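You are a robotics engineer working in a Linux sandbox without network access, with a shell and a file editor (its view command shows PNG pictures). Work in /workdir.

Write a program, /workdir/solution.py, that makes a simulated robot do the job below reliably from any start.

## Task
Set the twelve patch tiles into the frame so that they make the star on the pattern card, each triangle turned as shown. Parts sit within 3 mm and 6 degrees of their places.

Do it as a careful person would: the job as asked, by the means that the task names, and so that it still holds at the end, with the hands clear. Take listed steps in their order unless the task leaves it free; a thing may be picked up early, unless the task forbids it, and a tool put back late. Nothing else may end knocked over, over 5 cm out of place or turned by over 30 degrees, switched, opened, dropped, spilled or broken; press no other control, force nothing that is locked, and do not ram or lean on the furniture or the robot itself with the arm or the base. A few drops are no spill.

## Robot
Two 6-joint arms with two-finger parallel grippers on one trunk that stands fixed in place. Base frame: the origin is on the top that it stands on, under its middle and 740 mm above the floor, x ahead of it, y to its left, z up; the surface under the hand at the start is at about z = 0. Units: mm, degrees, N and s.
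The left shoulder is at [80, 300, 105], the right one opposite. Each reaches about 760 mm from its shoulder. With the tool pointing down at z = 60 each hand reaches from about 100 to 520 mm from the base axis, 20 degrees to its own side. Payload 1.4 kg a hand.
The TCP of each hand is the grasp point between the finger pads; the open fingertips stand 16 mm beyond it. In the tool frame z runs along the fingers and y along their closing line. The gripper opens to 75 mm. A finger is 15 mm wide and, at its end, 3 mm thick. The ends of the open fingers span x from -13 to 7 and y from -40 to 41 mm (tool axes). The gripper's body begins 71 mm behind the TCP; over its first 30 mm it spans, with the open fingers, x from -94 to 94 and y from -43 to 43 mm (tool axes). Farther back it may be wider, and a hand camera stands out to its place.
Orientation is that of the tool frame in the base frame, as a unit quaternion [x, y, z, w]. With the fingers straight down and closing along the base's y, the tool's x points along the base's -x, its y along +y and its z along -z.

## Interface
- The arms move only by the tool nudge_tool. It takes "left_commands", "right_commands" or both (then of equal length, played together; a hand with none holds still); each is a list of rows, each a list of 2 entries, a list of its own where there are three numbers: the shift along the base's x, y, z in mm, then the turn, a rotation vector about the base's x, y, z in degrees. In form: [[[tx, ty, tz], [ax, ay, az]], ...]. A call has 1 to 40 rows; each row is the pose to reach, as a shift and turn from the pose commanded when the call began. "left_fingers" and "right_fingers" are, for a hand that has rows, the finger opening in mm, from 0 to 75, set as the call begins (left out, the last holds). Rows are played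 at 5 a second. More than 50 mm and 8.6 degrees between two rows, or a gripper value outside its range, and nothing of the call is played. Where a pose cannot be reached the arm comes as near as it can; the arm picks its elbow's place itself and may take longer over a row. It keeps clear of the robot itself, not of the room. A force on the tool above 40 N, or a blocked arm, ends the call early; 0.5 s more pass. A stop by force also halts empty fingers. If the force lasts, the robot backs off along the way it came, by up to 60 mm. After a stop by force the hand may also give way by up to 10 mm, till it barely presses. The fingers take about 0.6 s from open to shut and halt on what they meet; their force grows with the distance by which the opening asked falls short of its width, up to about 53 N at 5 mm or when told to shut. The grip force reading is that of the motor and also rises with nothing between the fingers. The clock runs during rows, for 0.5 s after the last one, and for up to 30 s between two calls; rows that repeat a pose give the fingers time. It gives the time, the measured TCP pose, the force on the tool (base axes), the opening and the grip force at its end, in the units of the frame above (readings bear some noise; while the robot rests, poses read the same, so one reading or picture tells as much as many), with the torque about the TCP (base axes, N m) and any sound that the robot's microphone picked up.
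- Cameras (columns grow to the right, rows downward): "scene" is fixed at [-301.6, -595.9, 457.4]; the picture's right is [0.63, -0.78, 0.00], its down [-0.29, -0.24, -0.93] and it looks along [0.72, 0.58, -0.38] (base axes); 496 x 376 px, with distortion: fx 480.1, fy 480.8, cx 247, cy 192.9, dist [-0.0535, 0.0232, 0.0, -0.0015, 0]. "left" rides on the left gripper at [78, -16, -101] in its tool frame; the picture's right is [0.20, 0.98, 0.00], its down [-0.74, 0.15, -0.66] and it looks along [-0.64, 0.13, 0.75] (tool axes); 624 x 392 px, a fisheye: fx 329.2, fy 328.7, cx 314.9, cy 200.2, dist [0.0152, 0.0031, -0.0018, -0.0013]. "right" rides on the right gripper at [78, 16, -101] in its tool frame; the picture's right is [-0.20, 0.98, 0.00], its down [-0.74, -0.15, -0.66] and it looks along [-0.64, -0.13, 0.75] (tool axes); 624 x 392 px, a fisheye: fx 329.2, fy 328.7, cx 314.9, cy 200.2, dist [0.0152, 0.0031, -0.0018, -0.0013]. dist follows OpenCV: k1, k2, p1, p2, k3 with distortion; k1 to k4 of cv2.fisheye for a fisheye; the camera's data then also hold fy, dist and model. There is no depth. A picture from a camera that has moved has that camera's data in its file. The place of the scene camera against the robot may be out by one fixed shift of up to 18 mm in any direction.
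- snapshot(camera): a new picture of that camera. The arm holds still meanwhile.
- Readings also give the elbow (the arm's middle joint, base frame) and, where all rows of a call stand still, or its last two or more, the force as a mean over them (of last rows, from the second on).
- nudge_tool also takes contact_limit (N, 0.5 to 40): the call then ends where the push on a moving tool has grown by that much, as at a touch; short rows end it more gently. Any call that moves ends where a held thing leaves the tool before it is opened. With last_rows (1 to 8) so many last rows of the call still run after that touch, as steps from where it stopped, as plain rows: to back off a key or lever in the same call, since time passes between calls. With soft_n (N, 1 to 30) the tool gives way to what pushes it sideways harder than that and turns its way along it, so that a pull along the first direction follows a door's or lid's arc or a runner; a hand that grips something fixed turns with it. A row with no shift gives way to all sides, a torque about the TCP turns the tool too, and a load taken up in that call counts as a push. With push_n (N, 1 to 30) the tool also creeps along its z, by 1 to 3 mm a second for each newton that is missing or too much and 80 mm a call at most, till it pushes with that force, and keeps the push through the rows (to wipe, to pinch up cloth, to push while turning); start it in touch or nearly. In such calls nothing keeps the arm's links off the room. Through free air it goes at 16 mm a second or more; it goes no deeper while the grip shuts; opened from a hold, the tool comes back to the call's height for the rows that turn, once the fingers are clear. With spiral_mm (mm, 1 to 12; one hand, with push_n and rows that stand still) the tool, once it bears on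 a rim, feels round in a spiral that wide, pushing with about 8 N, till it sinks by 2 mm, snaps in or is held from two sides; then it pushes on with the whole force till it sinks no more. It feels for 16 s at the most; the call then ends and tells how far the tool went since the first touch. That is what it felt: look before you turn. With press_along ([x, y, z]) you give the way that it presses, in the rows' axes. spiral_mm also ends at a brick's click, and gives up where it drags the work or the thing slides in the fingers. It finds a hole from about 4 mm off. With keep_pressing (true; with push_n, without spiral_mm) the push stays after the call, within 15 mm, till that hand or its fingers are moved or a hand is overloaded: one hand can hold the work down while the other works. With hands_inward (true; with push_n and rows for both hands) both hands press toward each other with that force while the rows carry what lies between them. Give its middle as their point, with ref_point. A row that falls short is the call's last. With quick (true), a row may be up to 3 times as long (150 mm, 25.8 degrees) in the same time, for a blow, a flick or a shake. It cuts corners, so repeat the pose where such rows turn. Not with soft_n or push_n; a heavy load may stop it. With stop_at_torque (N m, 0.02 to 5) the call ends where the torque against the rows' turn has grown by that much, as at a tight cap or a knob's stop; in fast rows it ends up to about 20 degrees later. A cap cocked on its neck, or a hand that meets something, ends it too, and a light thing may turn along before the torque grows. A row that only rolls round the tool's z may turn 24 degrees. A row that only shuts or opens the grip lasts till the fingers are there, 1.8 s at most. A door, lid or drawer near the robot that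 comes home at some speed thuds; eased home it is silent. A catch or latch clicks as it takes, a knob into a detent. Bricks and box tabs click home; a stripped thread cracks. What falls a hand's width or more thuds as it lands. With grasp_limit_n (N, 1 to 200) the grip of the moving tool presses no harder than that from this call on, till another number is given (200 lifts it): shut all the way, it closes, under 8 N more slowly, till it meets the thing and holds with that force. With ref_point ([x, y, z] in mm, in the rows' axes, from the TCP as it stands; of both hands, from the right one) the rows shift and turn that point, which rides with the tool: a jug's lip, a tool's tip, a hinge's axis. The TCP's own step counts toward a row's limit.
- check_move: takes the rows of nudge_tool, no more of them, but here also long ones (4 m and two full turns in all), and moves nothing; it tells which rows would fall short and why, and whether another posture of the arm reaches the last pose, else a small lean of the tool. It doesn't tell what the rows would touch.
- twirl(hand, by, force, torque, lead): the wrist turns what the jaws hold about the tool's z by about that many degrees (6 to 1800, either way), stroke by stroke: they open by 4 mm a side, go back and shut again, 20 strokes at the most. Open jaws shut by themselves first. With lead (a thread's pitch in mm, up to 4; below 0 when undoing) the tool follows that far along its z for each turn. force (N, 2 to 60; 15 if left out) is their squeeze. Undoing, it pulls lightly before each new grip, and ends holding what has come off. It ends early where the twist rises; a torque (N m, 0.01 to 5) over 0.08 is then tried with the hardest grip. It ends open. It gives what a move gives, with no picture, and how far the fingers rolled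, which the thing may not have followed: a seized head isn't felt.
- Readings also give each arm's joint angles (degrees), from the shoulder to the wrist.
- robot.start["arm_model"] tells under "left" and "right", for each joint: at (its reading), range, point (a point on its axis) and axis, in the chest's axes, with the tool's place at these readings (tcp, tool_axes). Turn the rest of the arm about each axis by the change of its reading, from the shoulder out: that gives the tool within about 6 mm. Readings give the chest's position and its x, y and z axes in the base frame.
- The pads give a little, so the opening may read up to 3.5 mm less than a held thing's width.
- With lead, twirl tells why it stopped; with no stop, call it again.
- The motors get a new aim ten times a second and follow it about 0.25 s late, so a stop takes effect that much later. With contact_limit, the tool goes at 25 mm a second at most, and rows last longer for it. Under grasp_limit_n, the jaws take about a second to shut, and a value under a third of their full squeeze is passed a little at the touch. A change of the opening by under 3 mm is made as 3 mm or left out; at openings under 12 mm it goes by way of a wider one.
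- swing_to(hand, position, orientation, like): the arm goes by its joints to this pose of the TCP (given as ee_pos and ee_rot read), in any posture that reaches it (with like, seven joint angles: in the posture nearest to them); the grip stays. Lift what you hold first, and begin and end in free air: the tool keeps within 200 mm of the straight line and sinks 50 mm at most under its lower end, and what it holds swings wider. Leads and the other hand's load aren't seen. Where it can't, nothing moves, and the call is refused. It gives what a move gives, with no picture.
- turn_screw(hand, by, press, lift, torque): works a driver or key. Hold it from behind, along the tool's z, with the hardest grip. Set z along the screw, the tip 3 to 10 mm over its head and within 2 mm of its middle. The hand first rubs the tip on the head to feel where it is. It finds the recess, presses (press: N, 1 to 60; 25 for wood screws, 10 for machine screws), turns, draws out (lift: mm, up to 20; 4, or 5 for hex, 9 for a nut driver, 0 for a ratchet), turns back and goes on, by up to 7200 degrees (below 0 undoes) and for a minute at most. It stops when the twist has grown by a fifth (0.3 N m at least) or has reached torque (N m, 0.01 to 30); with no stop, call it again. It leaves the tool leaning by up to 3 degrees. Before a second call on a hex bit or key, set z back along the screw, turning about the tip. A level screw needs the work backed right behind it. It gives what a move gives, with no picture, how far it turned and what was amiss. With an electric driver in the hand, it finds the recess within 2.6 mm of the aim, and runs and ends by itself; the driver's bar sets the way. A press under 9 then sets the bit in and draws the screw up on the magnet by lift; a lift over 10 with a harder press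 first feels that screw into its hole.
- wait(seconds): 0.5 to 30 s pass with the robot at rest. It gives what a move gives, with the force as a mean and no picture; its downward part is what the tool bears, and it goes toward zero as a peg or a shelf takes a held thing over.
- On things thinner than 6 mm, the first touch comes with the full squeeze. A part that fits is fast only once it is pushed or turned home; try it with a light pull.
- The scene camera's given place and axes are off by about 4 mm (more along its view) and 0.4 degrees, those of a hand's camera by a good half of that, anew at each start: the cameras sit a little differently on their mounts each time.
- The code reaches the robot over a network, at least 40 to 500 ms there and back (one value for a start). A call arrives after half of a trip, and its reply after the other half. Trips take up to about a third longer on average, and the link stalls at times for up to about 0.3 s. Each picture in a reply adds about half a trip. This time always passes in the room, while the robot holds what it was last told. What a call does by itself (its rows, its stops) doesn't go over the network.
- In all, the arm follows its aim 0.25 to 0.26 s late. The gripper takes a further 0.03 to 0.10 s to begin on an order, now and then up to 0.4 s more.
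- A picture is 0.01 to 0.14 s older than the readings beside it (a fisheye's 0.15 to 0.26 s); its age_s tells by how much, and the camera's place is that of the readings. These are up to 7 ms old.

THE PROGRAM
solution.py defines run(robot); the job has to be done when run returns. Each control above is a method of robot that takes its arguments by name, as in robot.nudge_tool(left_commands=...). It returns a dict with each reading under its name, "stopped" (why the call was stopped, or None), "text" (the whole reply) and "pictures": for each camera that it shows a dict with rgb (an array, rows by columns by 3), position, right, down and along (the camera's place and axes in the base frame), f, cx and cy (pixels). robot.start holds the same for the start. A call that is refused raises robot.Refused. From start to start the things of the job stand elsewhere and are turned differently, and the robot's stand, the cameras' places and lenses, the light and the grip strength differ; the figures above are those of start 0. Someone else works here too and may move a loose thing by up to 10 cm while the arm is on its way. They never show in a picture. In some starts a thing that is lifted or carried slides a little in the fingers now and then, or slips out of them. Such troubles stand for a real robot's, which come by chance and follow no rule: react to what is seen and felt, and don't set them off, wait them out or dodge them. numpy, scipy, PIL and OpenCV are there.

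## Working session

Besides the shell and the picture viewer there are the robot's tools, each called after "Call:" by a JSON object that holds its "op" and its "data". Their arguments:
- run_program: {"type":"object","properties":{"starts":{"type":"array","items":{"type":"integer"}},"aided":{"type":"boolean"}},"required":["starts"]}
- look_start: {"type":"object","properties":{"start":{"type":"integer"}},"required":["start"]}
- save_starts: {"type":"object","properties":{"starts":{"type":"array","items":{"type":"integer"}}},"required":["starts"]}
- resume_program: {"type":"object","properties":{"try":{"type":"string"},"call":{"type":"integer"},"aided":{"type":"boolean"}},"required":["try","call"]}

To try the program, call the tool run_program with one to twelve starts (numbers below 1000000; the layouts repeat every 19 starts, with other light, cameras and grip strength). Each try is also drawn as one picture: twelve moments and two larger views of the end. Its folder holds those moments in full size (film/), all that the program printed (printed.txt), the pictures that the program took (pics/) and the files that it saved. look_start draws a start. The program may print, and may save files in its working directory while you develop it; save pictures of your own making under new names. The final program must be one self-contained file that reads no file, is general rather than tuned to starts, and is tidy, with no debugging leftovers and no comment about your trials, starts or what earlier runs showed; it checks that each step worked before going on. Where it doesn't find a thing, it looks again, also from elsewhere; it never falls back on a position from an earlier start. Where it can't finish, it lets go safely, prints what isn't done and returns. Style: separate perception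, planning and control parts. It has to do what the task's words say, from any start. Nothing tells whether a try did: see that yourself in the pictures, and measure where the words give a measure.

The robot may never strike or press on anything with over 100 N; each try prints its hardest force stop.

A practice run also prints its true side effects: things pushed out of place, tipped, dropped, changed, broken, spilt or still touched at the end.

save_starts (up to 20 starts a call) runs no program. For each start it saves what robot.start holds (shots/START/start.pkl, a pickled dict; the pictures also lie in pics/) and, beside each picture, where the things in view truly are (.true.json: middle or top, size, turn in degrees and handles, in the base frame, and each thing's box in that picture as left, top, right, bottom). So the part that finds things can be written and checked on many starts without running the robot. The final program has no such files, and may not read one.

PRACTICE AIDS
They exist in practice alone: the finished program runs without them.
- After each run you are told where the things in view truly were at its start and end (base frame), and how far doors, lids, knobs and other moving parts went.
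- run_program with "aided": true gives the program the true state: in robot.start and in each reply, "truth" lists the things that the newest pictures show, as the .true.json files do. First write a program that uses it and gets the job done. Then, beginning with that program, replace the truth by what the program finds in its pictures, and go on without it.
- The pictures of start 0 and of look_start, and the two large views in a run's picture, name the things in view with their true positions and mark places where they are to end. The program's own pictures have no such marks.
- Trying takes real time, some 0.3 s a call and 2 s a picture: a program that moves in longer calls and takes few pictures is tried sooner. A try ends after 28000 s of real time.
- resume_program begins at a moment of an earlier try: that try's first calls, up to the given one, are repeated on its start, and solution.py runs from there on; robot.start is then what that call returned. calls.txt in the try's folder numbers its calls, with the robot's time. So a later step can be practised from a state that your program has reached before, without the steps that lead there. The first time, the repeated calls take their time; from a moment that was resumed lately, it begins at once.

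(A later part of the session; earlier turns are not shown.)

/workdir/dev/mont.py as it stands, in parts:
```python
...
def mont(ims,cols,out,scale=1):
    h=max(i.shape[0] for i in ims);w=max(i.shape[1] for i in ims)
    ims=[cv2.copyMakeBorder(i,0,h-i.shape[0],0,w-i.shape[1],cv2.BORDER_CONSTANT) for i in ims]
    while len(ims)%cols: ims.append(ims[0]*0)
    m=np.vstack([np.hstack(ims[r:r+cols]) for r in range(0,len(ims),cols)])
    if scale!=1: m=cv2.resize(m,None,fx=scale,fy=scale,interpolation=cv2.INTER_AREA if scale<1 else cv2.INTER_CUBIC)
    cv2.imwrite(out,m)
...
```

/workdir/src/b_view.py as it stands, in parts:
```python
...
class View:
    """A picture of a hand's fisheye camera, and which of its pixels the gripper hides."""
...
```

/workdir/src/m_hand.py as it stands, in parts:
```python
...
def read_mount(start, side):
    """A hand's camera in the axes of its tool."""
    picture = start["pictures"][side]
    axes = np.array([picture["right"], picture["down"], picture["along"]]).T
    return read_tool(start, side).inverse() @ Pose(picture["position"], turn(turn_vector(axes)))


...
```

```bash
cd /workdir && cat src/c_calibration.py src/d_frame.py src/m_hand.py dev/build.sh dev/rec.py dev/load.py
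```

```text
# =============================================================================
# Perception: where the hands truly are
# =============================================================================

class Calibration:
    """A Kalman filter on how far each hand is from its reading, and on the frame's place.

    Every picture in which the frame is found improves both.
    """
    OFFSET, GAIN, PLAY = slice(0, 6), slice(6, 12), slice(12, 18)   # of the joints
    FOOT, MOUNT = slice(18, 24), slice(24, 30)                      # of the arm and of its camera
    PLAY_SPREAD = np.array([0.2, 0.15, 0.15, 0.25, 0.3, 0.2])
    ARM_SPREAD = np.r_[[2.0] * 6, [0.01] * 6, PLAY_SPREAD, 4, 4, 2.5, [0.2] * 3, [1.0] * 3, [0.3] * 3]
    FRAME_PART = slice(60, 64)                                      # x, y, z and yaw

    def __init__(self, kinematics, mounts):
        self.kinematics, self.mounts = kinematics, mounts
        self.part = {side: slice(30 * i, 30 * i + 30) for i, side in enumerate(kinematics)}
        self.joints = {side: arm.home for side, arm in kinematics.items()}
        self.state = np.zeros(64)
        self.covariance = np.diag(np.r_[self.ARM_SPREAD, self.ARM_SPREAD, np.ones(4)] ** 2)

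    @property
    def frame(self):
        values = self.state[self.FRAME_PART]
        return Pose.level(values[:3], values[3])

    def set_frame(self, pose):
        self.state[self.FRAME_PART] = np.r_[pose.p, pose.yaw]
        self.covariance[self.FRAME_PART] = self.covariance[:, self.FRAME_PART] = 0
        self.covariance[self.FRAME_PART, self.FRAME_PART] = np.diag([30.0, 30, 1, 8]) ** 2

    def loosen_frame(self, shift, yaw):
        """The frame may have been pushed by about so much."""
        self.covariance[self.FRAME_PART, self.FRAME_PART] += np.diag([shift, shift, 0, yaw]) ** 2

    def follow(self, side, joints):
        """What was learnt about the joints' play fades as they move on."""
        keep = np.exp(-np.abs(joints - self.joints[side]) / 8.0)
        index = np.arange(64)[self.part[side]][self.PLAY]
        self.state[index] *= keep
        self.covariance[index] *= keep[:, None]
        self.covariance[:, index] *= keep
        self.covariance[index, index] += self.PLAY_SPREAD ** 2 * (1 - keep ** 2)
        self.joints[side] = joints

    def _joint_error(self, side, joints):
        own = self.state[self.part[side]]
        return own[self.OFFSET] + own[self.GAIN] * (joints - self.kinematics[side].home) + own[self.PLAY]

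    def _foot(self, side):
        """The move of the whole arm on its stand."""
        foot = Pose(self.kinematics[side].points[0])
        return foot.moved(self.state[self.part[side]][self.FOOT]) @ foot.inverse()

    def mount(self, side):
        return self.mounts[side].moved(self.state[self.part[side]][self.MOUNT])

    def true_tool(self, side, reading):
        """Where the tool is when it reads so, at the present joint angles."""
        arm, joints = self.kinematics[side], self.joints[side]
        true = arm.pose(joints + self._joint_error(side, joints))
        return self._foot(side) @ true @ arm.pose(joints).inverse() @ reading

    def joints_for(self, side, poses):
        """The joint readings at which the tool truly takes these poses."""
        back = self._foot(side).inverse()
        true = self.kinematics[side].solve([back @ pose for pose in poses])
        return true - self._joint_error(side, true - self._joint_error(side, true))

    def camera(self, side, reading):
        return self.true_tool(side, reading) @ self.mount(side)

    def _frame_seen(self, side, reading):
        """The frame in the camera's axes, and how that changes with the state."""
        arm, joints = self.kinematics[side], self.joints[side]
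        tool, frame = self.true_tool(side, reading), self.frame
        camera = tool @ self.mount(side)
        _, _, points, axes = arm.chain(joints + self._joint_error(side, joints))
        by_joint = arm.jacobian(frame.p, points, axes)

        def by_twist(origin, axes):
            shifts = np.vstack([axes, np.zeros((3, 3))])
            return np.hstack([shifts, arm.jacobian(frame.p, np.tile(origin, (3, 1)), axes.T)])

        slope = np.zeros((6, 64))
        slope[:, self.part[side]] = -np.hstack([by_joint, by_joint * (joints - arm.home), by_joint,
                                                by_twist(arm.points[0], np.eye(3)), by_twist(camera.p, tool.R)])
        slope[:, self.FRAME_PART] = np.eye(6)[:, [0, 1, 2, 5]]
        return camera.inverse() @ frame, np.kron(np.eye(2), camera.R.T) @ slope

    def expect_frame(self, side, reading):
        pose, slope = self._frame_seen(side, reading)
        return pose, slope @ self.covariance @ slope.T + np.diag([0.3] * 3 + [0.08] * 3) ** 2

    def learn(self, side, reading, fit):
        """Takes in a fit of the frame."""
        noise = np.linalg.inv(fit.information + 1e-6 * np.eye(6)) + np.diag([0.1] * 3 + [0.04] * 3) ** 2
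        before = self.state.copy()
        for _ in range(3):
            pose, slope = self._frame_seen(side, reading)
            gain = self.covariance @ slope.T @ np.linalg.inv(slope @ self.covariance @ slope.T + noise)
            self.state = before + gain @ (fit.pose.minus(pose) + slope @ (self.state - before))
        keep = np.eye(64) - gain @ slope
        self.covariance = keep @ self.covariance @ keep.T + gain @ noise @ gain.T


# =============================================================================
# Perception: the frame
# =============================================================================

CORNER_TOP = 27.6       # height of the outline of the plain corner patches above the frame's foot


def frame_edges(eye, empty_cells, tiles, fine):
    """The frame's edges in sight of an eye; `eye` and `tiles` are in the frame's axes."""
    parts = []
    for out in SIDES:
        along, beyond = np.cross(Z, out), eye @ out - FRAME / 2
        parts.append(Edges.line(out * FRAME / 2 + Z * RIM * (beyond < 0), along, FRAME / 2 - 5, 50, out, -YELLOWER,
                                1.0 if beyond < 0 else 0.4))
        if fine and beyond > 25:
            parts.append(Edges.line(out * FRAME / 2 + Z * RIM, along, FRAME / 2 - 5, 50, out, -BRIGHTER))
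        for cell in CORNERS:
            if (eye - cell_centre(cell)) @ out < TILE / 2 - 3:
                parts.append(Edges.line(cell_centre(cell, CORNER_TOP) + out * PRINT / 2, along, 18, 8, out, -BLUER))
            elif not fine:
                parts.append(Edges.line(cell_centre(cell, RIM) + out * TILE / 2, along, 18, 8, out, -BLUER, 0.5))
        if fine:
            parts += [Edges.line(cell_centre(cell, RIM) + out * POCKET / 2, along, 19, 8, out, BRIGHTER)
                      for cell in empty_cells]
    edges = Edges.join(parts)
    corners = [Pose(cell_centre(cell, FLOOR + TILE_HEIGHT)) for cell in CORNERS]
    on_top = edges.points[:, 2] > RIM
    return edges.where(~behind_tiles(edges.points, eye, tiles) & (on_top | ~behind_tiles(edges.points, eye, corners)))


def fit_frame(view, expected, covariance, empty_cells, tiles):
    """Finds the frame near where it is expected; `tiles` are in the camera's axes."""
    def model(pose, reach):
        back = pose.inverse()
        return frame_edges(back.p, empty_cells, [back @ tile for tile in tiles], fine=reach < 10)

    return fit_edges(view, model, expected, expected, covariance, (35, 25, 15, 8, 5, 3, 2))


# =============================================================================
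# Control: one hand
# =============================================================================

def read_tool(reply, side):
    return Pose(reply[side + "_ee_pos"], Rotation.from_quat(reply[side + "_ee_rot"]).as_matrix())


def read_mount(start, side):
    """A hand's camera in the axes of its tool."""
    picture = start["pictures"][side]
    axes = np.array([picture["right"], picture["down"], picture["along"]]).T
    return read_tool(start, side).inverse() @ Pose(picture["position"], turn(turn_vector(axes)))


def between(first, last, step, angle=7.0):
    """Poses from `first` (left out) to `last`, no further apart than a step and an angle."""
    twist = last.minus(first)
    count = max(1, int(np.ceil(max(norm(twist[:3]) / step, norm(twist[3:]) / angle))))
    return [first.moved(twist * (i + 1) / count) for i in range(count)]


class Hand:
    """Moves one hand. Poses are true ones unless they are called readings or commands."""
    MOST_ROWS = 40

    def __init__(self, robot, side, calibration):
        self.robot, self.side, self.calibration = robot, side, calibration
        self.arm = calibration.kinematics[side]
        self._note(robot.start)
        self.command = self.reading

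    def _note(self, reply):
        self.reading = read_tool(reply, self.side)
        self.opening = reply[self.side + "_gripper_width"]
        self.force = np.array(reply[self.side + "_contact_force"])
        self.joints = np.array(reply[self.side + "_joint angles"])[self.arm.used]
        self.calibration.follow(self.side, self.joints)

    @property
    def pose(self):
        return self.calibration.true_tool(self.side, self.reading)

    @property
    def camera(self):
        return self.calibration.camera(self.side, self.reading)

    def look(self):
        picture = self.robot.snapshot(camera=self.side)["pictures"][self.side]
        return View(picture, self.calibration.mount(self.side), self.opening)

    def play(self, commands, fingers=None, **options):
        """Plays commanded poses; false if the hand was stopped or fell short."""
        if fingers is not None:
            options[self.side + "_fingers"] = float(fingers)
        for first in range(0, len(commands), self.MOST_ROWS):
            part = commands[first:first + self.MOST_ROWS]
            rows = [pose.minus(self.command).reshape(2, 3).tolist() for pose in part]
            reply = self.robot.nudge_tool(**{self.side + "_commands": rows}, **options)
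            self._note(reply)
            if reply["stopped"] or "out of reach" in reply["text"]:
                self.command = self.reading
                return False
            self.command = part[-1]
        return True

    def readings_for(self, poses):
        return [self.arm.pose(q) for q in self.calibration.joints_for(self.side, poses)]

    def move(self, poses, step=30.0, **options):
        """Moves through the poses along straight lines."""
        commands = [self.command]
        for reading in self.readings_for(poses):
            commands += between(commands[-1], reading, step)
        return self.play(commands[1:] + commands[-1:], **options)

    def grip(self, opening, **options):
        return self.play([self.command], fingers=opening, **options)


#!/bin/bash
# usage: build.sh [extra files]; "final" builds without recorder
cd /workdir
if [ "$1" = final ]; then cat src/[a-z]_*.py > solution.py
elif [ -z "$1" ]; then cat src/[a-z]_*.py dev/rec.py > solution.py
else cat src/[a-y]_*.py "$@" dev/rec.py > solution.py; fi
python3 -m py_compile solution.py && wc -l solution.py

# ---- development recorder ----
import pickle as _pickle, traceback as _tb
np.set_printoptions(suppress=True,linewidth=200,precision=2)
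class _Rec:
    def __init__(s,robot):
        s._r=robot;s.start=robot.start;s.Refused=robot.Refused;s.log=[('start',{},robot.start)];s.last=robot.start
    def __getattr__(s,n):
        f=getattr(s._r,n)
        def g(**k):
            try:o=f(**k)
            except s.Refused as e:
                s.log.append((n,k,{'refused':str(e)}));print('REFUSED',n,e);raise
            s.log.append((n,k,o));s.last=o
            if o.get('stopped') or (n=='nudge_tool' and 'out of reach' in o['text']):print('  [call %d]'%(len(s.log)-1),o.get('stopped'),[l for l in o['text'].split('\n') if 'reach' in l])
            return o
        return g
_run=run
def run(robot):
    global REC
    REC=r=_Rec(robot)
    try:_run(r)
    except Exception:_tb.print_exc();print(_tb.format_exc())
    finally:_pickle.dump(r.log,open('log.pkl','wb'))
import glob,pickle,numpy as np,cv2
from mont import mont
for _f in sorted(glob.glob('/workdir/src/[a-y]_*.py')): exec(compile(open(_f).read(),_f,'exec'))
np.set_printoptions(suppress=True,linewidth=200,precision=2)
def campose(pic): return Pose(pic['position'],Rotation.from_matrix(np.array([pic['right'],pic['down'],pic['along']]).T).as_matrix())
def toolpose(r,h): return Pose(r[h+'_ee_pos'],Rotation.from_quat(r[h+'_ee_rot']).as_matrix())
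def dots(im,uv,col,sc=1,r=10):
    for a in np.reshape(uv,(-1,2)):
        if np.abs(a).max()<5000:cv2.circle(im,np.round(((a+.5)*sc-.5)*16).astype(int),r,col,-1,cv2.LINE_AA,4)
def sq(w,z=0,n=8):
    c=np.array([[-1,-1],[1,-1],[1,1],[-1,1.]])*w/2;t=np.linspace(0,1,n,endpoint=False)[:,None]
    P=np.vstack([c[i]*(1-t)+c[(i+1)%4]*t for i in range(4)]);return np.c_[P,np.full(len(P),z)]
def poly(im,uv,col,sc=1):
    cv2.polylines(im,[np.round(((uv+.5)*sc-.5)*16).astype(np.int32)],True,col,1,cv2.LINE_AA,4)
```

```bash
cd /workdir && cat dev/e3.py dev/t3.py dev/mont.py; ls runs/005 runs/005/pics shots/0 shots/0/pics
```

```text
def run(robot):
    H=('left','right');st=robot.start
    kin={h:Kinematics(st,h) for h in H};cal=Calibration(kin,{h:read_mount(st,h) for h in H})
    T={t['name']:t for t in st['truth']};F=np.array(T['patch frame']['centre'],float);F[2]=8
    cal.set_frame(Pose(F));cal.covariance[60:,60:]=np.eye(4)*.1
    tiles=[t for t in st['truth'] if 'tile' in t['name']]
    def down(p,yaw,pitch=0):return Pose(p,turn(yaw*Z)@turn(-pitch*Y)@TOOL_DOWN)
    def see(a,held=()):
        v=a.look();ex,cov=cal.expect_frame(a.side,a.reading)
        f=fit_frame(v,ex,cov,CELLS,[a.camera.inverse()@t for t in held]);before=a.pose
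        if f.share>.6:cal.learn(a.side,a.reading,f)
        print(len(robot.log)-1,a.side,f.matched,round(f.share,2),'cmd',a.command.p,'read',a.reading.p,'true',a.pose.p,turn_vector(a.pose.R@TOOL_DOWN.T),'innov',a.pose.minus(before)[:3],a.opening,a.force)
    for h,sg in(('left',1),('right',-1)):
        a=Hand(robot,h,cal)
        a.move([down([250,F[1]+sg*130,130],-sg*30)]);see(a)
        a.move([down([330,F[1]+sg*100,110],-sg*80)]);see(a)
        a.move([down([F[0]-40,F[1]+sg*60,70],0)]);see(a)
        if h=='left':
            for ax in(Y,X):
                for d in(1,1,1,-1,-1,-1,-1,1):
                    a.play([a.command.shifted(ax*d)]*2);see(a)
        for col,cell in(('blue',(1,3 if sg>0 else 0)),('red',(2,2 if sg>0 else 1))):
            t=min((t for t in tiles if col in t['name']),key=lambda t:norm(np.array(t['centre'][:2])-[350,sg*270]))
            yaw=wrap(t['yaw'],90);c=np.array(t['centre']);c[2]=27
            a.move([down(c+Z*50,yaw)],fingers=65);a.look()
            a.move([down(c+Z*5,yaw)],step=15);a.look()
            a.grip(0,grasp_limit_n=20);print(a.opening,robot.last['text']);a.look()
            a.move([down(c+Z*50,yaw)],step=15);a.look()
            print([x for x in robot.last['truth'] if x['centre'][2]>30 and 'tile' in x['name']],a.pose.p)
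            P=cal.frame.place(cell_centre(cell,RIM+19+5))
            held=lambda:[Pose(a.pose.p-5*Z,a.pose.R@TOOL_DOWN)]
            a.move([down(P+Z*30,0)]);see(a,held())
            a.move([down(P+Z*4,0)],step=10);see(a,held())
            for k in range(5):
                a.play([a.command.shifted(-2*Z)]*2);print('  z',a.command.p,a.reading.p,a.force)
            see(a,held())
            print([x for x in robot.last['truth'] if x['centre'][2]>20 and 'tile' in x['name']],a.pose.p)
            a.grip(53);see(a,held())
            a.move([a.pose.shifted(50*Z)],step=10);a.look()
        a.move([down([300,sg*320,130],0)])
from load import *
import time,sys
L=pickle.load(open('../runs/004_start0/log.pkl','rb'));st=L[0]['o']
H=('left','right')
kin={h:Kinematics(st,h) for h in H};mounts={h:toolpose(st,h).inverse()@campose(st['pictures'][h]) for h in H}
cal=Calibration(kin,mounts);cal.set_frame(Pose([345,30,8]))
S=[e for e in L if e['kind']=='snap']
S=S[2:19]+S[:2]+S[21:]+S[19:21]
for e in S:
    h=e['h'];rd=toolpose(e['last'],h);cal.follow(h,np.array(e['last'][h+'_joint angles'])[kin[h].used])
    v=e['v']=View(e['o']['pictures'][h],mounts[h],75)
    ex,cov=cal.expect_frame(h,rd);t=time.time()
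    f=e['f']=fit_frame(v,ex,cov,CELLS,[]);t=time.time()-t
    tp=lambda P:P.inverse()@mounts[h].inverse()
    cal.learn(h,rd,f)
    print(h,f.matched,round(f.share,2),'innov',tp(f.pose).minus(tp(ex)),'sd',np.sqrt(np.diag(cov)),'post',tp(f.pose).minus(tp(cal.expect_frame(h,rd)[0])),round(t,2))
print(cal.state[:30],cal.state[30:60],cal.state[60:],sep='\n')
# geometry
import load
keys=['RIM','PITCH','POCKET','PRINT','CORNER_TOP']
for it in range(4):
    Hh=0;bb=0
    for e in S:
        v=e['v'];p=e['f'].pose
        f=e['f']=fit_edges(v,lambda P,r:frame_edges(P.inverse().p,CELLS,[],True),p,p,np.eye(6)*100,(3,2));p=f.pose;eye=p.inverse().p
        ed=frame_edges(eye,CELLS,[],True);tg,n,_,ok=find_edges(v,ed.placed(p),2)
        res=lambda P,pts:((v.project(P.place(pts[ok]))-tg[ok])*n[ok]).sum(1)
        r=res(p,ed.points);Jp=np.array([res(p.moved(np.eye(6)[i]*.01),ed.points)-r for i in range(6)]).T/.01
        Jg=[]
        for k in keys:
            load.__dict__[k]+=1e-6;Jg.append((res(p,frame_edges(eye,CELLS,[],True).points)-r)/1e-6);load.__dict__[k]-=1e-6
        Jg=np.array(Jg).T;w=np.sqrt(ed.weight[ok]/(1+(r/.5)**2));Jp*=w[:,None];Jg*=w[:,None];r=r*w
        Q=np.linalg.qr(Jp)[0];Jg-=Q@(Q.T@Jg);r-=Q@(Q.T@r);Hh=Hh+Jg.T@Jg;bb=bb+Jg.T@r
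    for k,d in zip(keys,np.linalg.solve(Hh,-bb)):load.__dict__[k]+=1.3*d
    print({k:round(float(load.__dict__[k]),2) for k in keys})
import sys,cv2,numpy as np
def mont(ims,cols,out,scale=1):
    h=max(i.shape[0] for i in ims);w=max(i.shape[1] for i in ims)
    ims=[cv2.copyMakeBorder(i,0,h-i.shape[0],0,w-i.shape[1],cv2.BORDER_CONSTANT) for i in ims]
    while len(ims)%cols: ims.append(ims[0]*0)
    m=np.vstack([np.hstack(ims[r:r+cols]) for r in range(0,len(ims),cols)])
    if scale!=1: m=cv2.resize(m,None,fx=scale,fy=scale,interpolation=cv2.INTER_AREA if scale<1 else cv2.INTER_CUBIC)
    cv2.imwrite(out,m)
if __name__=='__main__':
    ims=[]
    for f in sys.argv[3:]:
        i=cv2.imread(f);cv2.putText(i,f.split('/')[-1],(5,15),0,.5,(0,255,0),1);ims.append(i)
    mont(ims,int(sys.argv[2]),sys.argv[1])
shots/0:
pics
start.pkl

shots/0/pics:
000_left.json
000_left.png
000_left.true.json
000_right.json
000_right.png
000_right.true.json
000_scene.json
000_scene.png
000_scene.true.jsonls: cannot access 'runs/005': No such file or directory
ls: cannot access 'runs/005/pics': No such file or directory
```

```bash
cd /workdir && ls runs/005_start0 runs/005_start0/pics | head -100; cat runs/005_start0/printed.txt | cut -c1-260 | head -120
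```

```text
runs/005_start0:
calls.txt
film
film.png
log.pkl
pics
printed.txt
solution.py

runs/005_start0/pics:
000_left.json
000_left.png
000_right.json
000_right.png
000_scene.json
000_scene.png
002_left.json
002_left.png
004_left.json
004_left.png
007_left.json
007_left.png
009_left.json
009_left.png
011_left.json
011_left.png
013_left.json
013_left.png
016_left.json
016_left.png
018_left.json
018_left.png
020_left.json
020_left.png
022_left.json
022_left.png
025_left.json
025_left.png
027_left.json
027_left.png
029_left.json
029_left.png
031_left.json
031_left.png
034_left.json
034_left.png
036_left.json
036_left.png
038_left.json
038_left.png
040_left.json
040_left.png
043_left.json
043_left.png
045_left.json
045_left.png
047_left.json
047_left.png
050_left.json
050_left.png
052_left.json
052_left.png
054_left.json
054_left.png
057_left.json
057_left.png
064_left.json
064_left.png
066_left.json
066_left.png
068_left.json
068_left.png
071_left.json
071_left.png
073_left.json
073_left.png
075_left.json
075_left.png
078_left.json
078_left.png
080_left.json
080_left.png
082_left.json
082_left.png
089_left.json
089_left.png
092_left.json
092_left.png
094_left.json
094_left.png
098_right.json
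098_right.png
101_right.json
101_right.png
103_right.json
103_right.png
106_right.json
106_right.png
108_right.json
108_right.png
2 left 468 0.88 cmd [250. 160. 130.] read [249.7 159.  130.5] true [251.21 164.02 130.85] [  2.65   0.41 -31.2 ] innov [1.51 5.02 0.35] 75.0 [ 0.7 -0.8 -0.3]
4 left 482 0.95 cmd [328.67 125.86 109.62] read [328.6 126.4 110.1] true [331.49 131.56 110.16] [  0.3    0.12 -79.63] innov [ 1.57  1.05 -0.33] 75.0 [-4.3  3.  -1.6]
6 left 426 0.98 cmd [303.16  84.13  72.57] read [302.6  83.2  72.7] true [304.57  88.04  70.3 ] [ 0.06 -0.01 -0.38] innov [ 0.06 -0.97  0.15] 75.0 [ 0.9 -0.9  0. ]
8 left 425 0.98 cmd [303.16  85.13  72.57] read [302.5  84.8  72.4] true [303.83  89.07  69.91] [ 0.09  0.05 -0.31] innov [-0.61 -0.56 -0.11] 75.0 [ 1.8 -1.7  0.6]
10 left 424 0.98 cmd [303.16  86.13  72.57] read [302.5  84.8  72.4] true [303.8   89.05  69.92] [ 0.09  0.06 -0.32] innov [-0.03 -0.03  0.01] 75.0 [ 1.9 -1.6 -0.1]
12 left 417 0.98 cmd [303.16  87.13  72.57] read [302.5  86.4  72.1] true [304.01  90.64  69.68] [ 0.08  0.04 -0.18] innov [ 0.23 -0.04  0.05] 75.0 [ 1.6 -2.   0. ]
14 left 421 0.98 cmd [303.16  86.13  72.57] read [303.1  85.7  73.1] true [304.9   90.05  70.8 ] [-0.05 -0.21 -0.24] innov [0.24 0.11 0.1 ] 75.0 [-1.4  1.7 -0.5]
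16 left 422 0.98 cmd [303.16  85.13  72.57] read [302.7  85.   73.1] true [304.88  89.86  70.81] [-0.05 -0.2  -0.24] innov [0.37 0.51 0.03] 75.0 [-1.6  0.2 -0.3]
18 left 422 0.98 cmd [303.16  84.13  72.57] read [303.4  84.   73.2] true [305.77  89.04  70.98] [-0.19 -0.12 -0.27] innov [0.22 0.19 0.11] 75.0 [-2.4  0.6 -0.3]
20 left 425 0.98 cmd [303.16  83.13  72.57] read [302.6  83.3  73.4] true [305.41  88.71  71.08] [-0.18 -0.13 -0.27] innov [ 0.41  0.39 -0.11] 75.0 [-0.2  2.3 -0.4]
22 left 425 0.98 cmd [303.16  84.13  72.57] read [302.6  83.3  73.4] true [305.47  88.69  71.02] [-0.18 -0.14 -0.27] innov [ 0.06 -0.03 -0.06] 75.0 [-1.7  1.  -0.1]
24 left 425 0.98 cmd [304.16  84.13  72.57] read [303.7  83.4  73.3] true [306.09  88.4   70.94] [-0.17 -0.12 -0.25] innov [-0.48 -0.43  0.03] 75.0 [-0.3  1.5 -0.4]
26 left 425 0.98 cmd [305.16  84.13  72.57] read [304.7  83.1  73.2] true [306.74  87.74  70.9 ] [-0.17 -0.24 -0.22] innov [-0.31 -0.33  0.09] 75.0 [-2.9  1.3 -0.5]
28 left 425 0.98 cmd [306.16  84.13  72.57] read [305.9  83.5  73.3] true [307.38  87.51  70.89] [-0.17 -0.34 -0.23] innov [-0.53 -0.67 -0.09] 75.0 [-2.7  1.3 -2. ]
30 left 423 0.98 cmd [305.16  84.13  72.57] read [305.7  83.4  73.3] true [307.2   87.48  70.83] [-0.16 -0.32 -0.22] innov [ 0.    0.09 -0.07] 75.0 [ 1.4 -0.9 -0.1]
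32 left 422 0.98 cmd [304.16  84.13  72.57] read [304.   83.5  72.4] true [306.16  88.25  69.98] [-0.05 -0.1  -0.28] innov [0.61 0.63 0.02] 75.0 [ 3.  -1.7  0.8]
34 left 422 0.98 cmd [303.16  84.13  72.57] read [302.9  84.2  72.3] true [305.05  88.99  69.73] [ 0.08  0.03 -0.27] innov [ 0.01  0.07 -0.17] 75.0 [ 2.1 -1.   0. ]
36 left 422 0.98 cmd [302.16  84.13  72.57] read [302.4  84.1  72.4] true [304.63  88.96  69.81] [ 0.08  0.03 -0.22] innov [ 0.08  0.06 -0.01] 75.0 [ 2.  -1.4 -0.2]
38 left 421 0.98 cmd [303.16  84.13  72.57] read [302.4  83.9  72.4] true [304.61  88.85  69.77] [ 0.08  0.03 -0.17] innov [-0.02  0.1  -0.03] 75.0 [ 2.2 -1.1 -0.3]
0.0 clock: 37.5
left_ee_pos: [339.1, 231.8, 32.7]
left_ee_rot: [0.025, 0.999, -0.025, 0.006]
left_contact_force: [-1.5, 1.2, 0.5]
left_mean force: [-0.09, 0.15, 0.04]
left_wrist_torque: [-0.02, 0.01, -0.01]
left_gripper_width: 0.0
left_finger_force: 3.0
left_joint angles: [10.9, 15.1, 0.0, 108.7, 55.1, 87.4, 8.1]
left_elbow: [147.0, 283.0, 359.9]
right_ee_pos: [397.3, -298.1, 131.0]
right_ee_rot: [0.002, 1.0, 0.002, -0.001]
right_contact_force: [-0.6, -0.6, -0.1]
right_mean force: [0.02, 0.14, 0.04]
right_wrist_torque: [-0.01, 0.01, 0.02]
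right_gripper_width: 75.0
right_finger_force: 0.1
right_joint angles: [0.2, 24.9, 0.0, 72.8, 82.4, 89.8, 0.4]
right_elbow: [191.2, -299.9, 345.1]
left joints allow a turn about the tool's z of: [130.0, -110.0]
chest position: [0.0, 0.0, 105.0]
chest axes: [[1.0, 0.0, 0.0], [0.0, 1.0, 0.0], [0.0, 0.0, 1.0]]
[] [338.31 236.23  76.01]
48 left 401 0.96 cmd [313.6  115.33  80.19] read [312.7 115.   79.6] true [313.58 118.49  77.76] [-0.31 -0.1  -0.31] innov [-0.54 -1.18  0.36] 0.0 [ 2.2 -1.8  0.4]
50 left 372 0.93 cmd [314.21 116.47  53.85] read [313.  115.8  54. ] true [313.76 119.53  52.34] [-0.21 -0.04  0.05] innov [-0.    0.12  0.27] 0.0 [-0.5 -1.2 -0.2]
  z [314.21 116.47  51.85] [313.5 115.7  52.5] [-3.6  0.8  0.3]
  z [314.21 116.47  49.85] [314.  115.4  50.8] [-0.2 -0.3  0.5]
  z [314.21 116.47  47.85] [313.9 115.4  49. ] [-0.3 -0.3  1.2]
  z [314.21 116.47  45.85] [312.9 115.7  46.6] [-1.7  1.4 -0.5]
  z [314.21 116.47  43.85] [313.4 115.9  45. ] [0.6 0.4 0.1]
56 left 352 0.92 cmd [314.21 116.47  43.85] read [313.4 115.9  45. ] true [314.61 119.64  43.33] [-0.27 -0.1   0.09] innov [0.47 0.02 0.06] 0.0 [0.6 0.4 0.1]
[] [314.61 119.64  43.33]
58 left 301 0.96 cmd [314.21 116.47  43.85] read [313.9 116.1  44. ] true [315.11 119.91  42.18] [-0.12  0.17  0.19] innov [ 0.01  0.05 -0.17] 53.5 [ 1.1 -1.5  0.4]
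43.3 clock: 58.9
left_ee_pos: [289.3, 332.8, 31.3]
left_ee_rot: [0.372, 0.928, -0.015, 0.019]
left_contact_force: [-0.4, -0.3, 0.1]
left_mean force: [-0.24, -0.21, 0.21]
left_wrist_torque: [0.01, 0.0, 0.0]
left_gripper_width: 43.3
left_finger_force: 16.4
left_joint angles: [-2.1, 0.5, 0.0, 125.6, 52.7, 87.6, -45.7]
left_elbow: [82.0, 301.0, 368.9]
right_ee_pos: [397.3, -298.1, 131.0]
right_ee_rot: [0.002, 1.0, 0.002, -0.001]
right_contact_force: [-0.2, 0.2, -0.1]
right_mean force: [-0.03, 0.05, -0.08]
right_wrist_torque: [0.02, 0.02, 0.01]
right_gripper_width: 75.0
right_finger_force: 0.1
right_joint angles: [0.2, 24.9, 0.0, 72.8, 82.4, 89.8, 0.4]
right_elbow: [191.2, -299.9, 345.1]
left joints allow a turn about the tool's z of: [70.0, -180.0]
chest position: [0.0, 0.0, 105.0]
chest axes: [[1.0, 0.0, 0.0], [0.0, 1.0, 0.0], [0.0, 0.0, 1.0]]
[{'name': 'red patch tile', 'centre': [289.0, 335.0, 61.0], 'size': [45.0, 45.0, 19.0], 'yaw': 135.0, 'tilt': 0, 'foot_top_z': [52.0, 71.0]}] [289.12 335.4   77.44]
70 left 317 1.0 cmd [374.5   56.04  81.32] read [374.7  55.   80.6] true [376.6   59.09  78.24] [-0.11 -0.21 -0.07] innov [1.39 0.11 0.97] 43.3 [ 4.7 -3.2  0.4]
72 left 310 0.99 cmd [373.16  55.78  54.39] read [373.   55.9  54.9] true [374.48  60.37  52.14] [0.1  0.09 0.  ] innov [-0.27  0.19 -0.25] 43.3 [0.2 0.1 0.1]
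  z [373.16  55.78  52.39] [373.   56.3  53.1] [ 0.3 -0.3  1.1]
  z [373.16  55.78  50.39] [373.2  56.   51. ] [ 0.9 -0.4  1.5]
  z [373.16  55.78  48.39] [374.   54.8  50. ] [ 1.8 -0.5  2.4]
  z [373.16  55.78  46.39] [374.   55.2  46.8] [ 0.9 -0.1  0.7]
  z [373.16  55.78  44.39] [374.1  55.4  44.7] [-0.9  0.3  0.3]
78 left 300 0.98 cmd [373.16  55.78  44.39] read [374.1  55.4  44.7] true [375.87  59.74  42.35] [ 0.04 -0.21  0.01] innov [ 0.29 -0.15  0.45] 43.3 [-0.9  0.3  0.3]
[{'name': 'red patch tile', 'centre': [375.0, 60.0, 28.0], 'size': [45.0, 45.0, 19.0], 'yaw': 179.0, 'tilt': 1, 'foot_top_z': [18.0, 38.0]}] [375.87  59.74  42.35]
80 left 288 0.96 cmd [373.16  55.78  44.39] read [373.2  55.6  43.8] true [374.94  60.31  40.97] [ 0.07 -0.15  0.04] innov [-0.03  0.37 -0.47] 53.5 [ 3.2 -1.5  1.6]
85 right 443 0.87 cmd [ 250. -100.  130.] read [ 249.3 -100.6  128.9] true [250.   -95.79 128.58] [-0.61 -2.4  30.85] innov [ 0.7   4.81 -0.32] 75.0 [-2.  -1.4 -0.9]
87 right 461 0.91 cmd [329.94 -76.32 108.66] read [329.9 -76.5 108.9] true [329.84 -69.   109.02] [ 0.18 -0.05 80.24] innov [-0.1   1.2  -1.21] 75.0 [-3.7 -4.3 -2.5]
89 right 381 0.95 cmd [305.62 -37.07  71.42] read [305.3 -37.8  71.4] true [304.49 -33.28  68.8 ] [-0.26 -0.1   0.46] innov [-0.07 -2.41 -1.22] 75.0 [-3.2 -2.6 -1.7]
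43.3 clock: 93.5
left_ee_pos: [301.4, 318.9, 131.0]
left_ee_rot: [-0.009, 1.0, -0.02, 0.014]
left_contact_force: [0.0, 0.4, 0.0]
left_mean force: [-0.18, 0.24, -0.06]
left_wrist_torque: [0.02, 0.04, 0.0]
left_gripper_width: 53.5
left_finger_force: 0.1
left_joint angles: [-5.4, 1.6, 0.0, 101.4, 75.6, 87.6, -4.2]
left_elbow: [87.0, 303.1, 369.0]
right_ee_pos: [298.8, -318.6, 32.8]
right_ee_rot: [-0.071, 0.997, 0.017, -0.011]
right_contact_force: [0.2, -0.4, 0.6]
right_mean force: [0.36, -0.17, 0.3]
right_wrist_torque: [-0.01, -0.04, -0.02]
right_gripper_width: 43.3
right_finger_force: 15.8
right_joint angles: [-3.5, 7.6, 0.0, 118.2, 55.7, 88.2, -11.7]
right_elbow: [115.0, -303.0, 367.1]
right joints allow a turn about the tool's z of: [140.0, -110.0]
chest position: [0.0, 0.0, 105.0]
chest axes: [[1.0, 0.0, 0.0], [0.0, 1.0, 0.0], [0.0, 0.0, 1.0]]
[{'name': 'blue patch tile', 'centre': [301.0, -320.0, 62.0], 'size': [45.0, 45.0, 19.0], 'yaw': -81.0, 'tilt': 0, 'foot_top_z': [52.0, 71.0]}] [ 301.01 -321.42   76.58]
99 right 316 0.86 cmd [315.71 -64.4   80.01] read [316.7 -65.3  80.2] true [316.14 -61.01  78.05] [ 0.1  -0.03  0.29] innov [-0.14 -0.03 -0.14] 43.3 [ 0.1  0.8 -0.4]
101 right 272 0.81 cmd [315.91 -64.3   54.23] read [316.  -65.2  55. ] true [315.7  -61.14  52.86] [ 0.14 -0.06  0.17] innov [ 0.28 -0.15 -0.01] 43.3 [-1.3  0.  -0.4]
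  z [315.91 -64.3   52.23] [315.8 -65.1  52.5] [ 1.8 -0.2  0.6]
  z [315.91 -64.3   50.23] [316.  -65.2  52. ] [3.  1.8 3.1]
  z [315.91 -64.3   48.23] [316.  -65.   51.4] [4.4 3.4 8.1]
  z [315.91 -64.3   46.23] [315.8 -65.3  50.9] [ 3.4  2.4 11.3]
  z [315.91 -64.3   44.23] [315.7 -65.2  50.4] [ 1.1  1.1 12.9]
107 right 268 0.82 cmd [315.91 -64.3   44.23] read [315.7 -65.2  50.4] true [315.44 -61.37  49.16] [ 0.33 -0.29  0.1 ] innov [ 0.05 -0.2   0.86] 43.3 [ 1.1  1.1 12.9]
[{'name': 'blue patch tile', 'centre': [317.0, -61.0, 34.0], 'size': [45.0, 45.0, 19.0], 'yaw': -90.0, 'tilt': 1, 'foot_top_z': [24.0, 44.0]}, {'name': 'red patch tile', 'centre': [375.0, 60.0, 28.0], 'size': [45.0, 45.0, 19.0], 'yaw': 179.0, 'tilt': 0, 'foot_
```

View /workdir/start0/pics/000_scene.png

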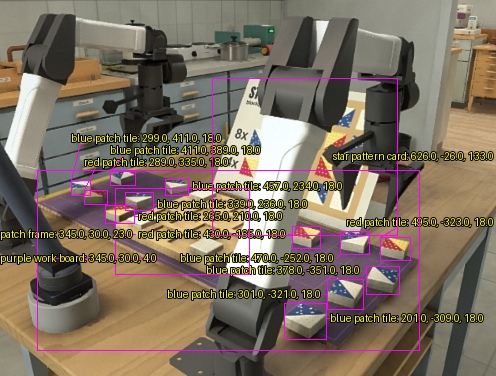

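```bash
cd /workdir && ls runs/005_start0/pics/*.png | xargs -n1 basename | tr '\n' ' '; cd runs/005_start0/pics; python3 /workdir/dev/mont.py /tmp/m1.png 3 002_left.png 071_left.png 073_left.png 075_left.png 078_left.png 080_left.png 082_left.png 089_left.png 092_left.png 094_left.png 047_left.png 050_left.png
```

```text
000_left.png 000_right.png 000_scene.png 002_left.png 004_left.png 007_left.png 009_left.png 011_left.png 013_left.png 016_left.png 018_left.png 020_left.png 022_left.png 025_left.png 027_left.png 029_left.png 031_left.png 034_left.png 036_left.png 038_left.png 040_left.png 043_left.png 045_left.png 047_left.png 050_left.png 052_left.png 054_left.png 057_left.png 064_left.png 066_left.png 068_left.png 071_left.png 073_left.png 075_left.png 078_left.png 080_left.png 082_left.png 089_left.png 092_left.png 094_left.png 098_right.png 101_right.png 103_right.png 106_right.png 108_right.png 110_right.png 113_right.png 115_right.png 117_right.png 124_right.png 126_right.png 129_right.png 131_right.png 134_right.png 136_right.png 138_right.png 141_right.png 143_right.png 150_right.png 152_right.png 154_right.png 
```

View /tmp/m1.png

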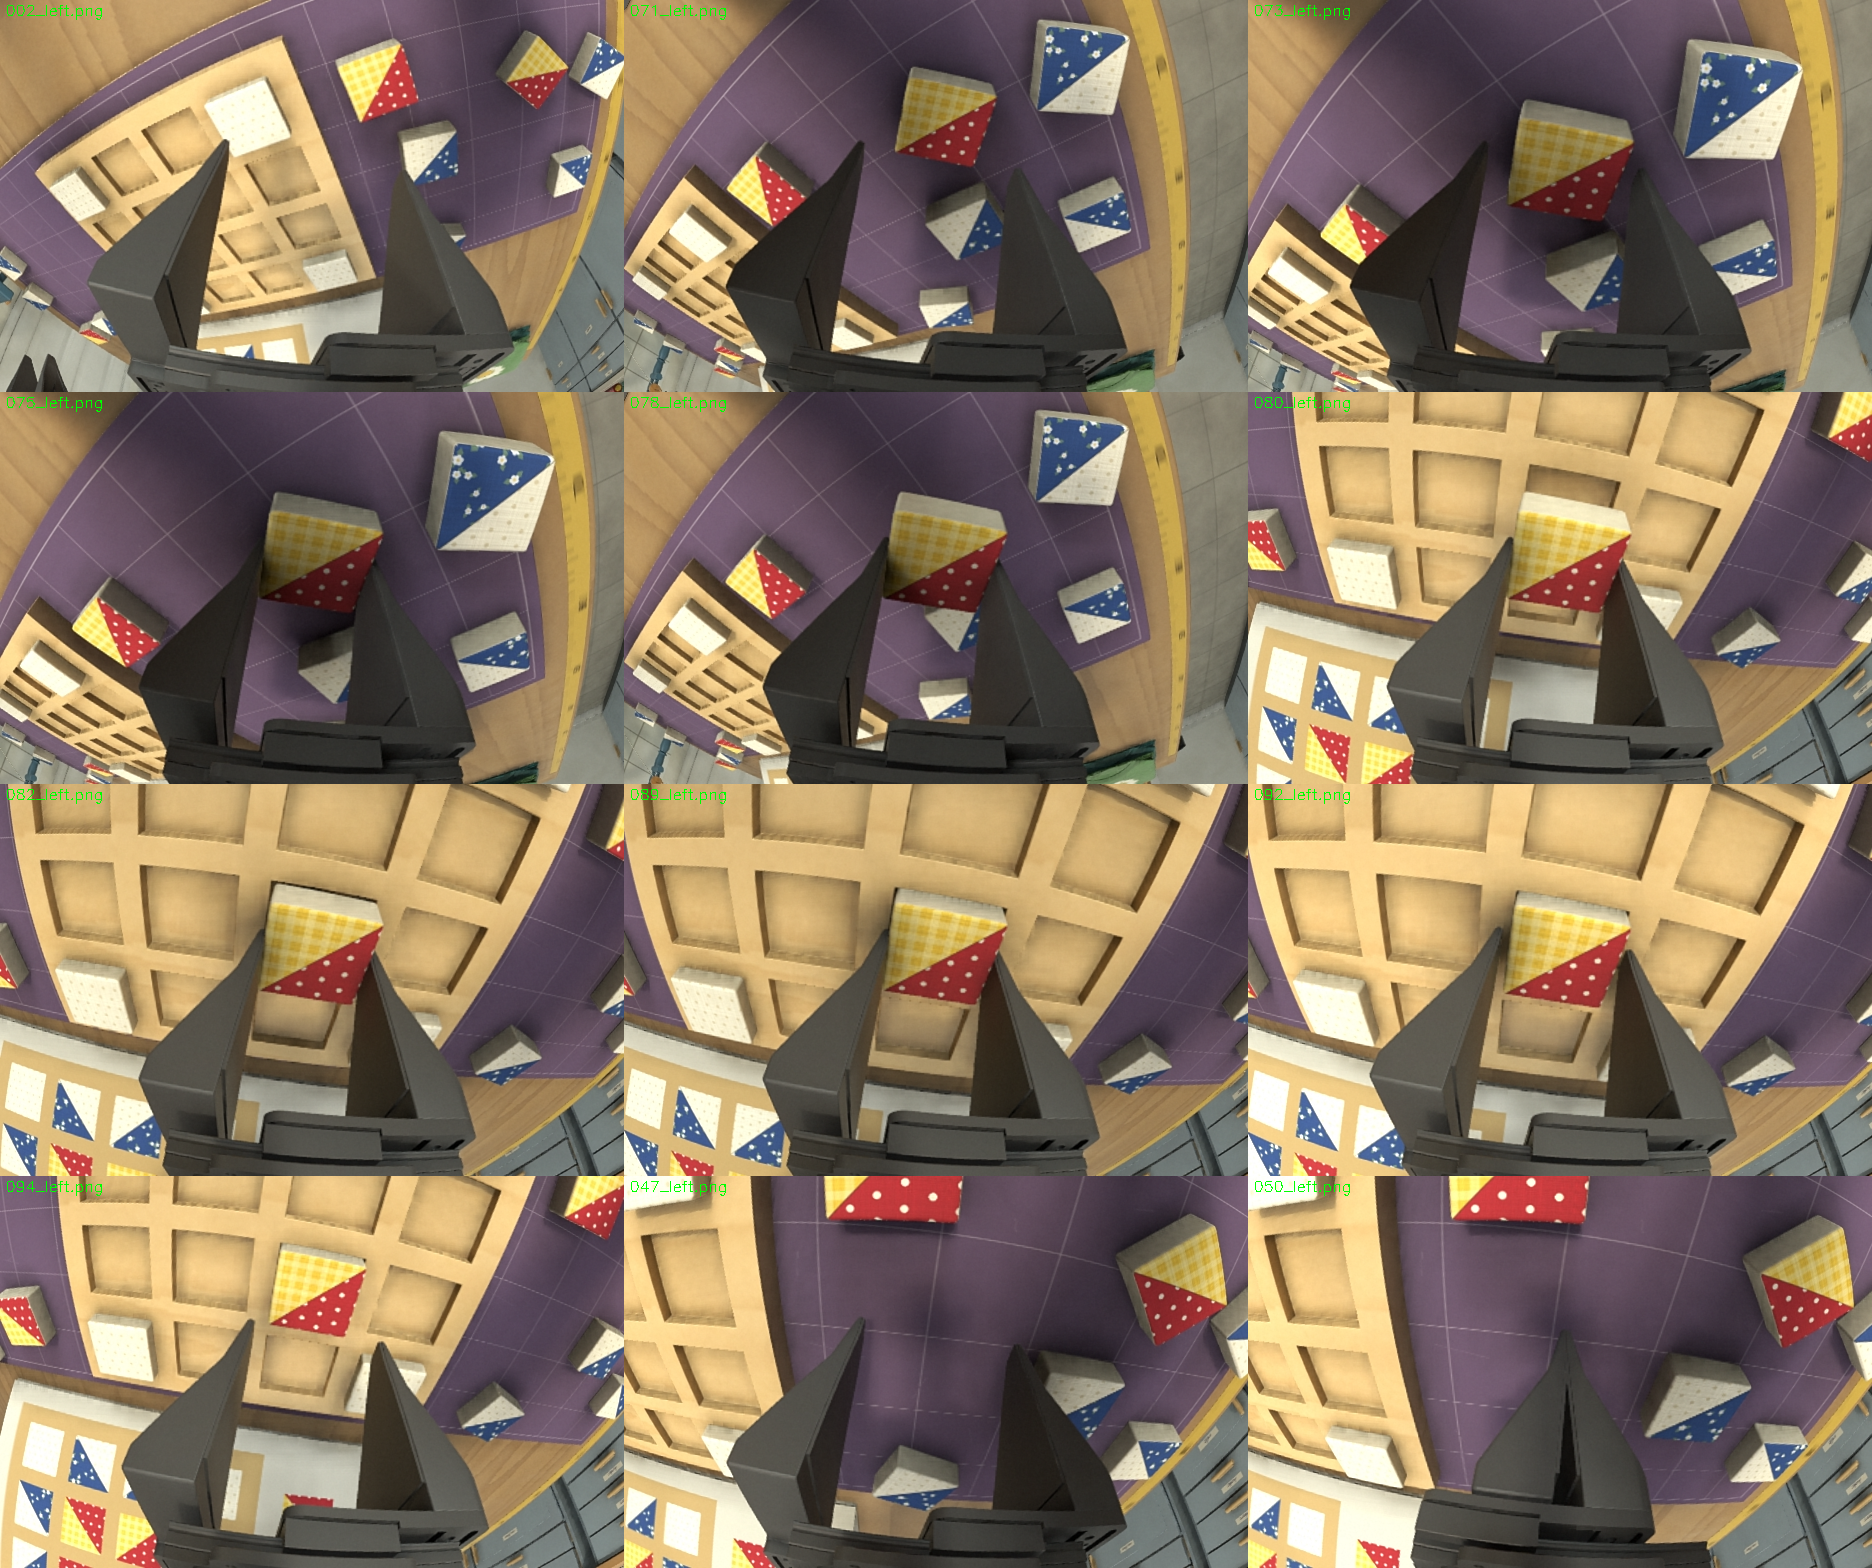

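```bash
cd /workdir/dev && cat >> load.py <<'EOF'
def snaps(run):
    """(index, side, last reply, picture, truth) for each snapshot of a recorded run"""
    L=pickle.load(open(glob.glob('/workdir/runs/%03d_*/log.pkl'%run)[0],'rb'));st=last=L[0][2];out=[]
    for i,(n,k,o) in enumerate(L[1:],1):
        if n=='snapshot':out.append((i,k['camera'],last,o['pictures'][k['camera']],o.get('truth')))
        elif 'left_ee_pos' in o:last=o
    return st,out
def bgr(v,sc=1):
    im=np.ascontiguousarray(np.clip(v.rgb[...,::-1],0,255).astype(np.uint8))
    return cv2.resize(im,None,fx=sc,fy=sc,interpolation=cv2.INTER_CUBIC) if sc!=1 else im
EOF
cat > t4.py <<'EOF'
from load import *
st,S=snaps(5);mounts={h:read_mount(st,h) for h in('left','right')}
ims=[]
for i,h,last,pic,tr in S:
    if i in(2,42,44,61,72,80,82,95,101,109,111,125):
        v=View(pic,mounts[h],last[h+'_gripper_width']);im=bgr(v)
        cv2.drawContours(im,cv2.findContours(v.hidden,cv2.RETR_LIST,cv2.CHAIN_APPROX_NONE)[0],-1,(0,255,0),1)
        cv2.putText(im,'%d %.0f'%(i,last[h+'_gripper_width']),(5,20),0,.6,(0,255,0),2);ims.append(im)
print([(s[0],s[2][s[1]+'_gripper_width']) for s in S])
mont(ims,3,'/tmp/m.png')
EOF
python3 t4.py
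```

```text
[(2, 75.0), (4, 75.0), (6, 75.0), (8, 75.0), (10, 75.0), (12, 75.0), (14, 75.0), (16, 75.0), (18, 75.0), (20, 75.0), (22, 75.0), (24, 75.0), (26, 75.0), (28, 75.0), (30, 75.0), (32, 75.0), (34, 75.0), (36, 75.0), (38, 75.0), (40, 64.9), (42, 64.9), (44, 0.0), (46, 0.0), (48, 0.0), (50, 0.0), (56, 0.0), (58, 53.5), (60, 53.5), (62, 65.6), (64, 65.6), (66, 43.3), (68, 43.3), (70, 43.3), (72, 43.3), (78, 43.3), (80, 53.5), (82, 53.5), (85, 75.0), (87, 75.0), (89, 75.0), (91, 64.9), (93, 64.9), (95, 43.3), (97, 43.3), (99, 43.3), (101, 43.3), (107, 43.3), (109, 53.5), (111, 53.5), (113, 65.3), (115, 65.3), (117, 43.6), (119, 43.3), (121, 43.3), (123, 43.3), (129, 43.3), (131, 53.5), (133, 53.5)]
```

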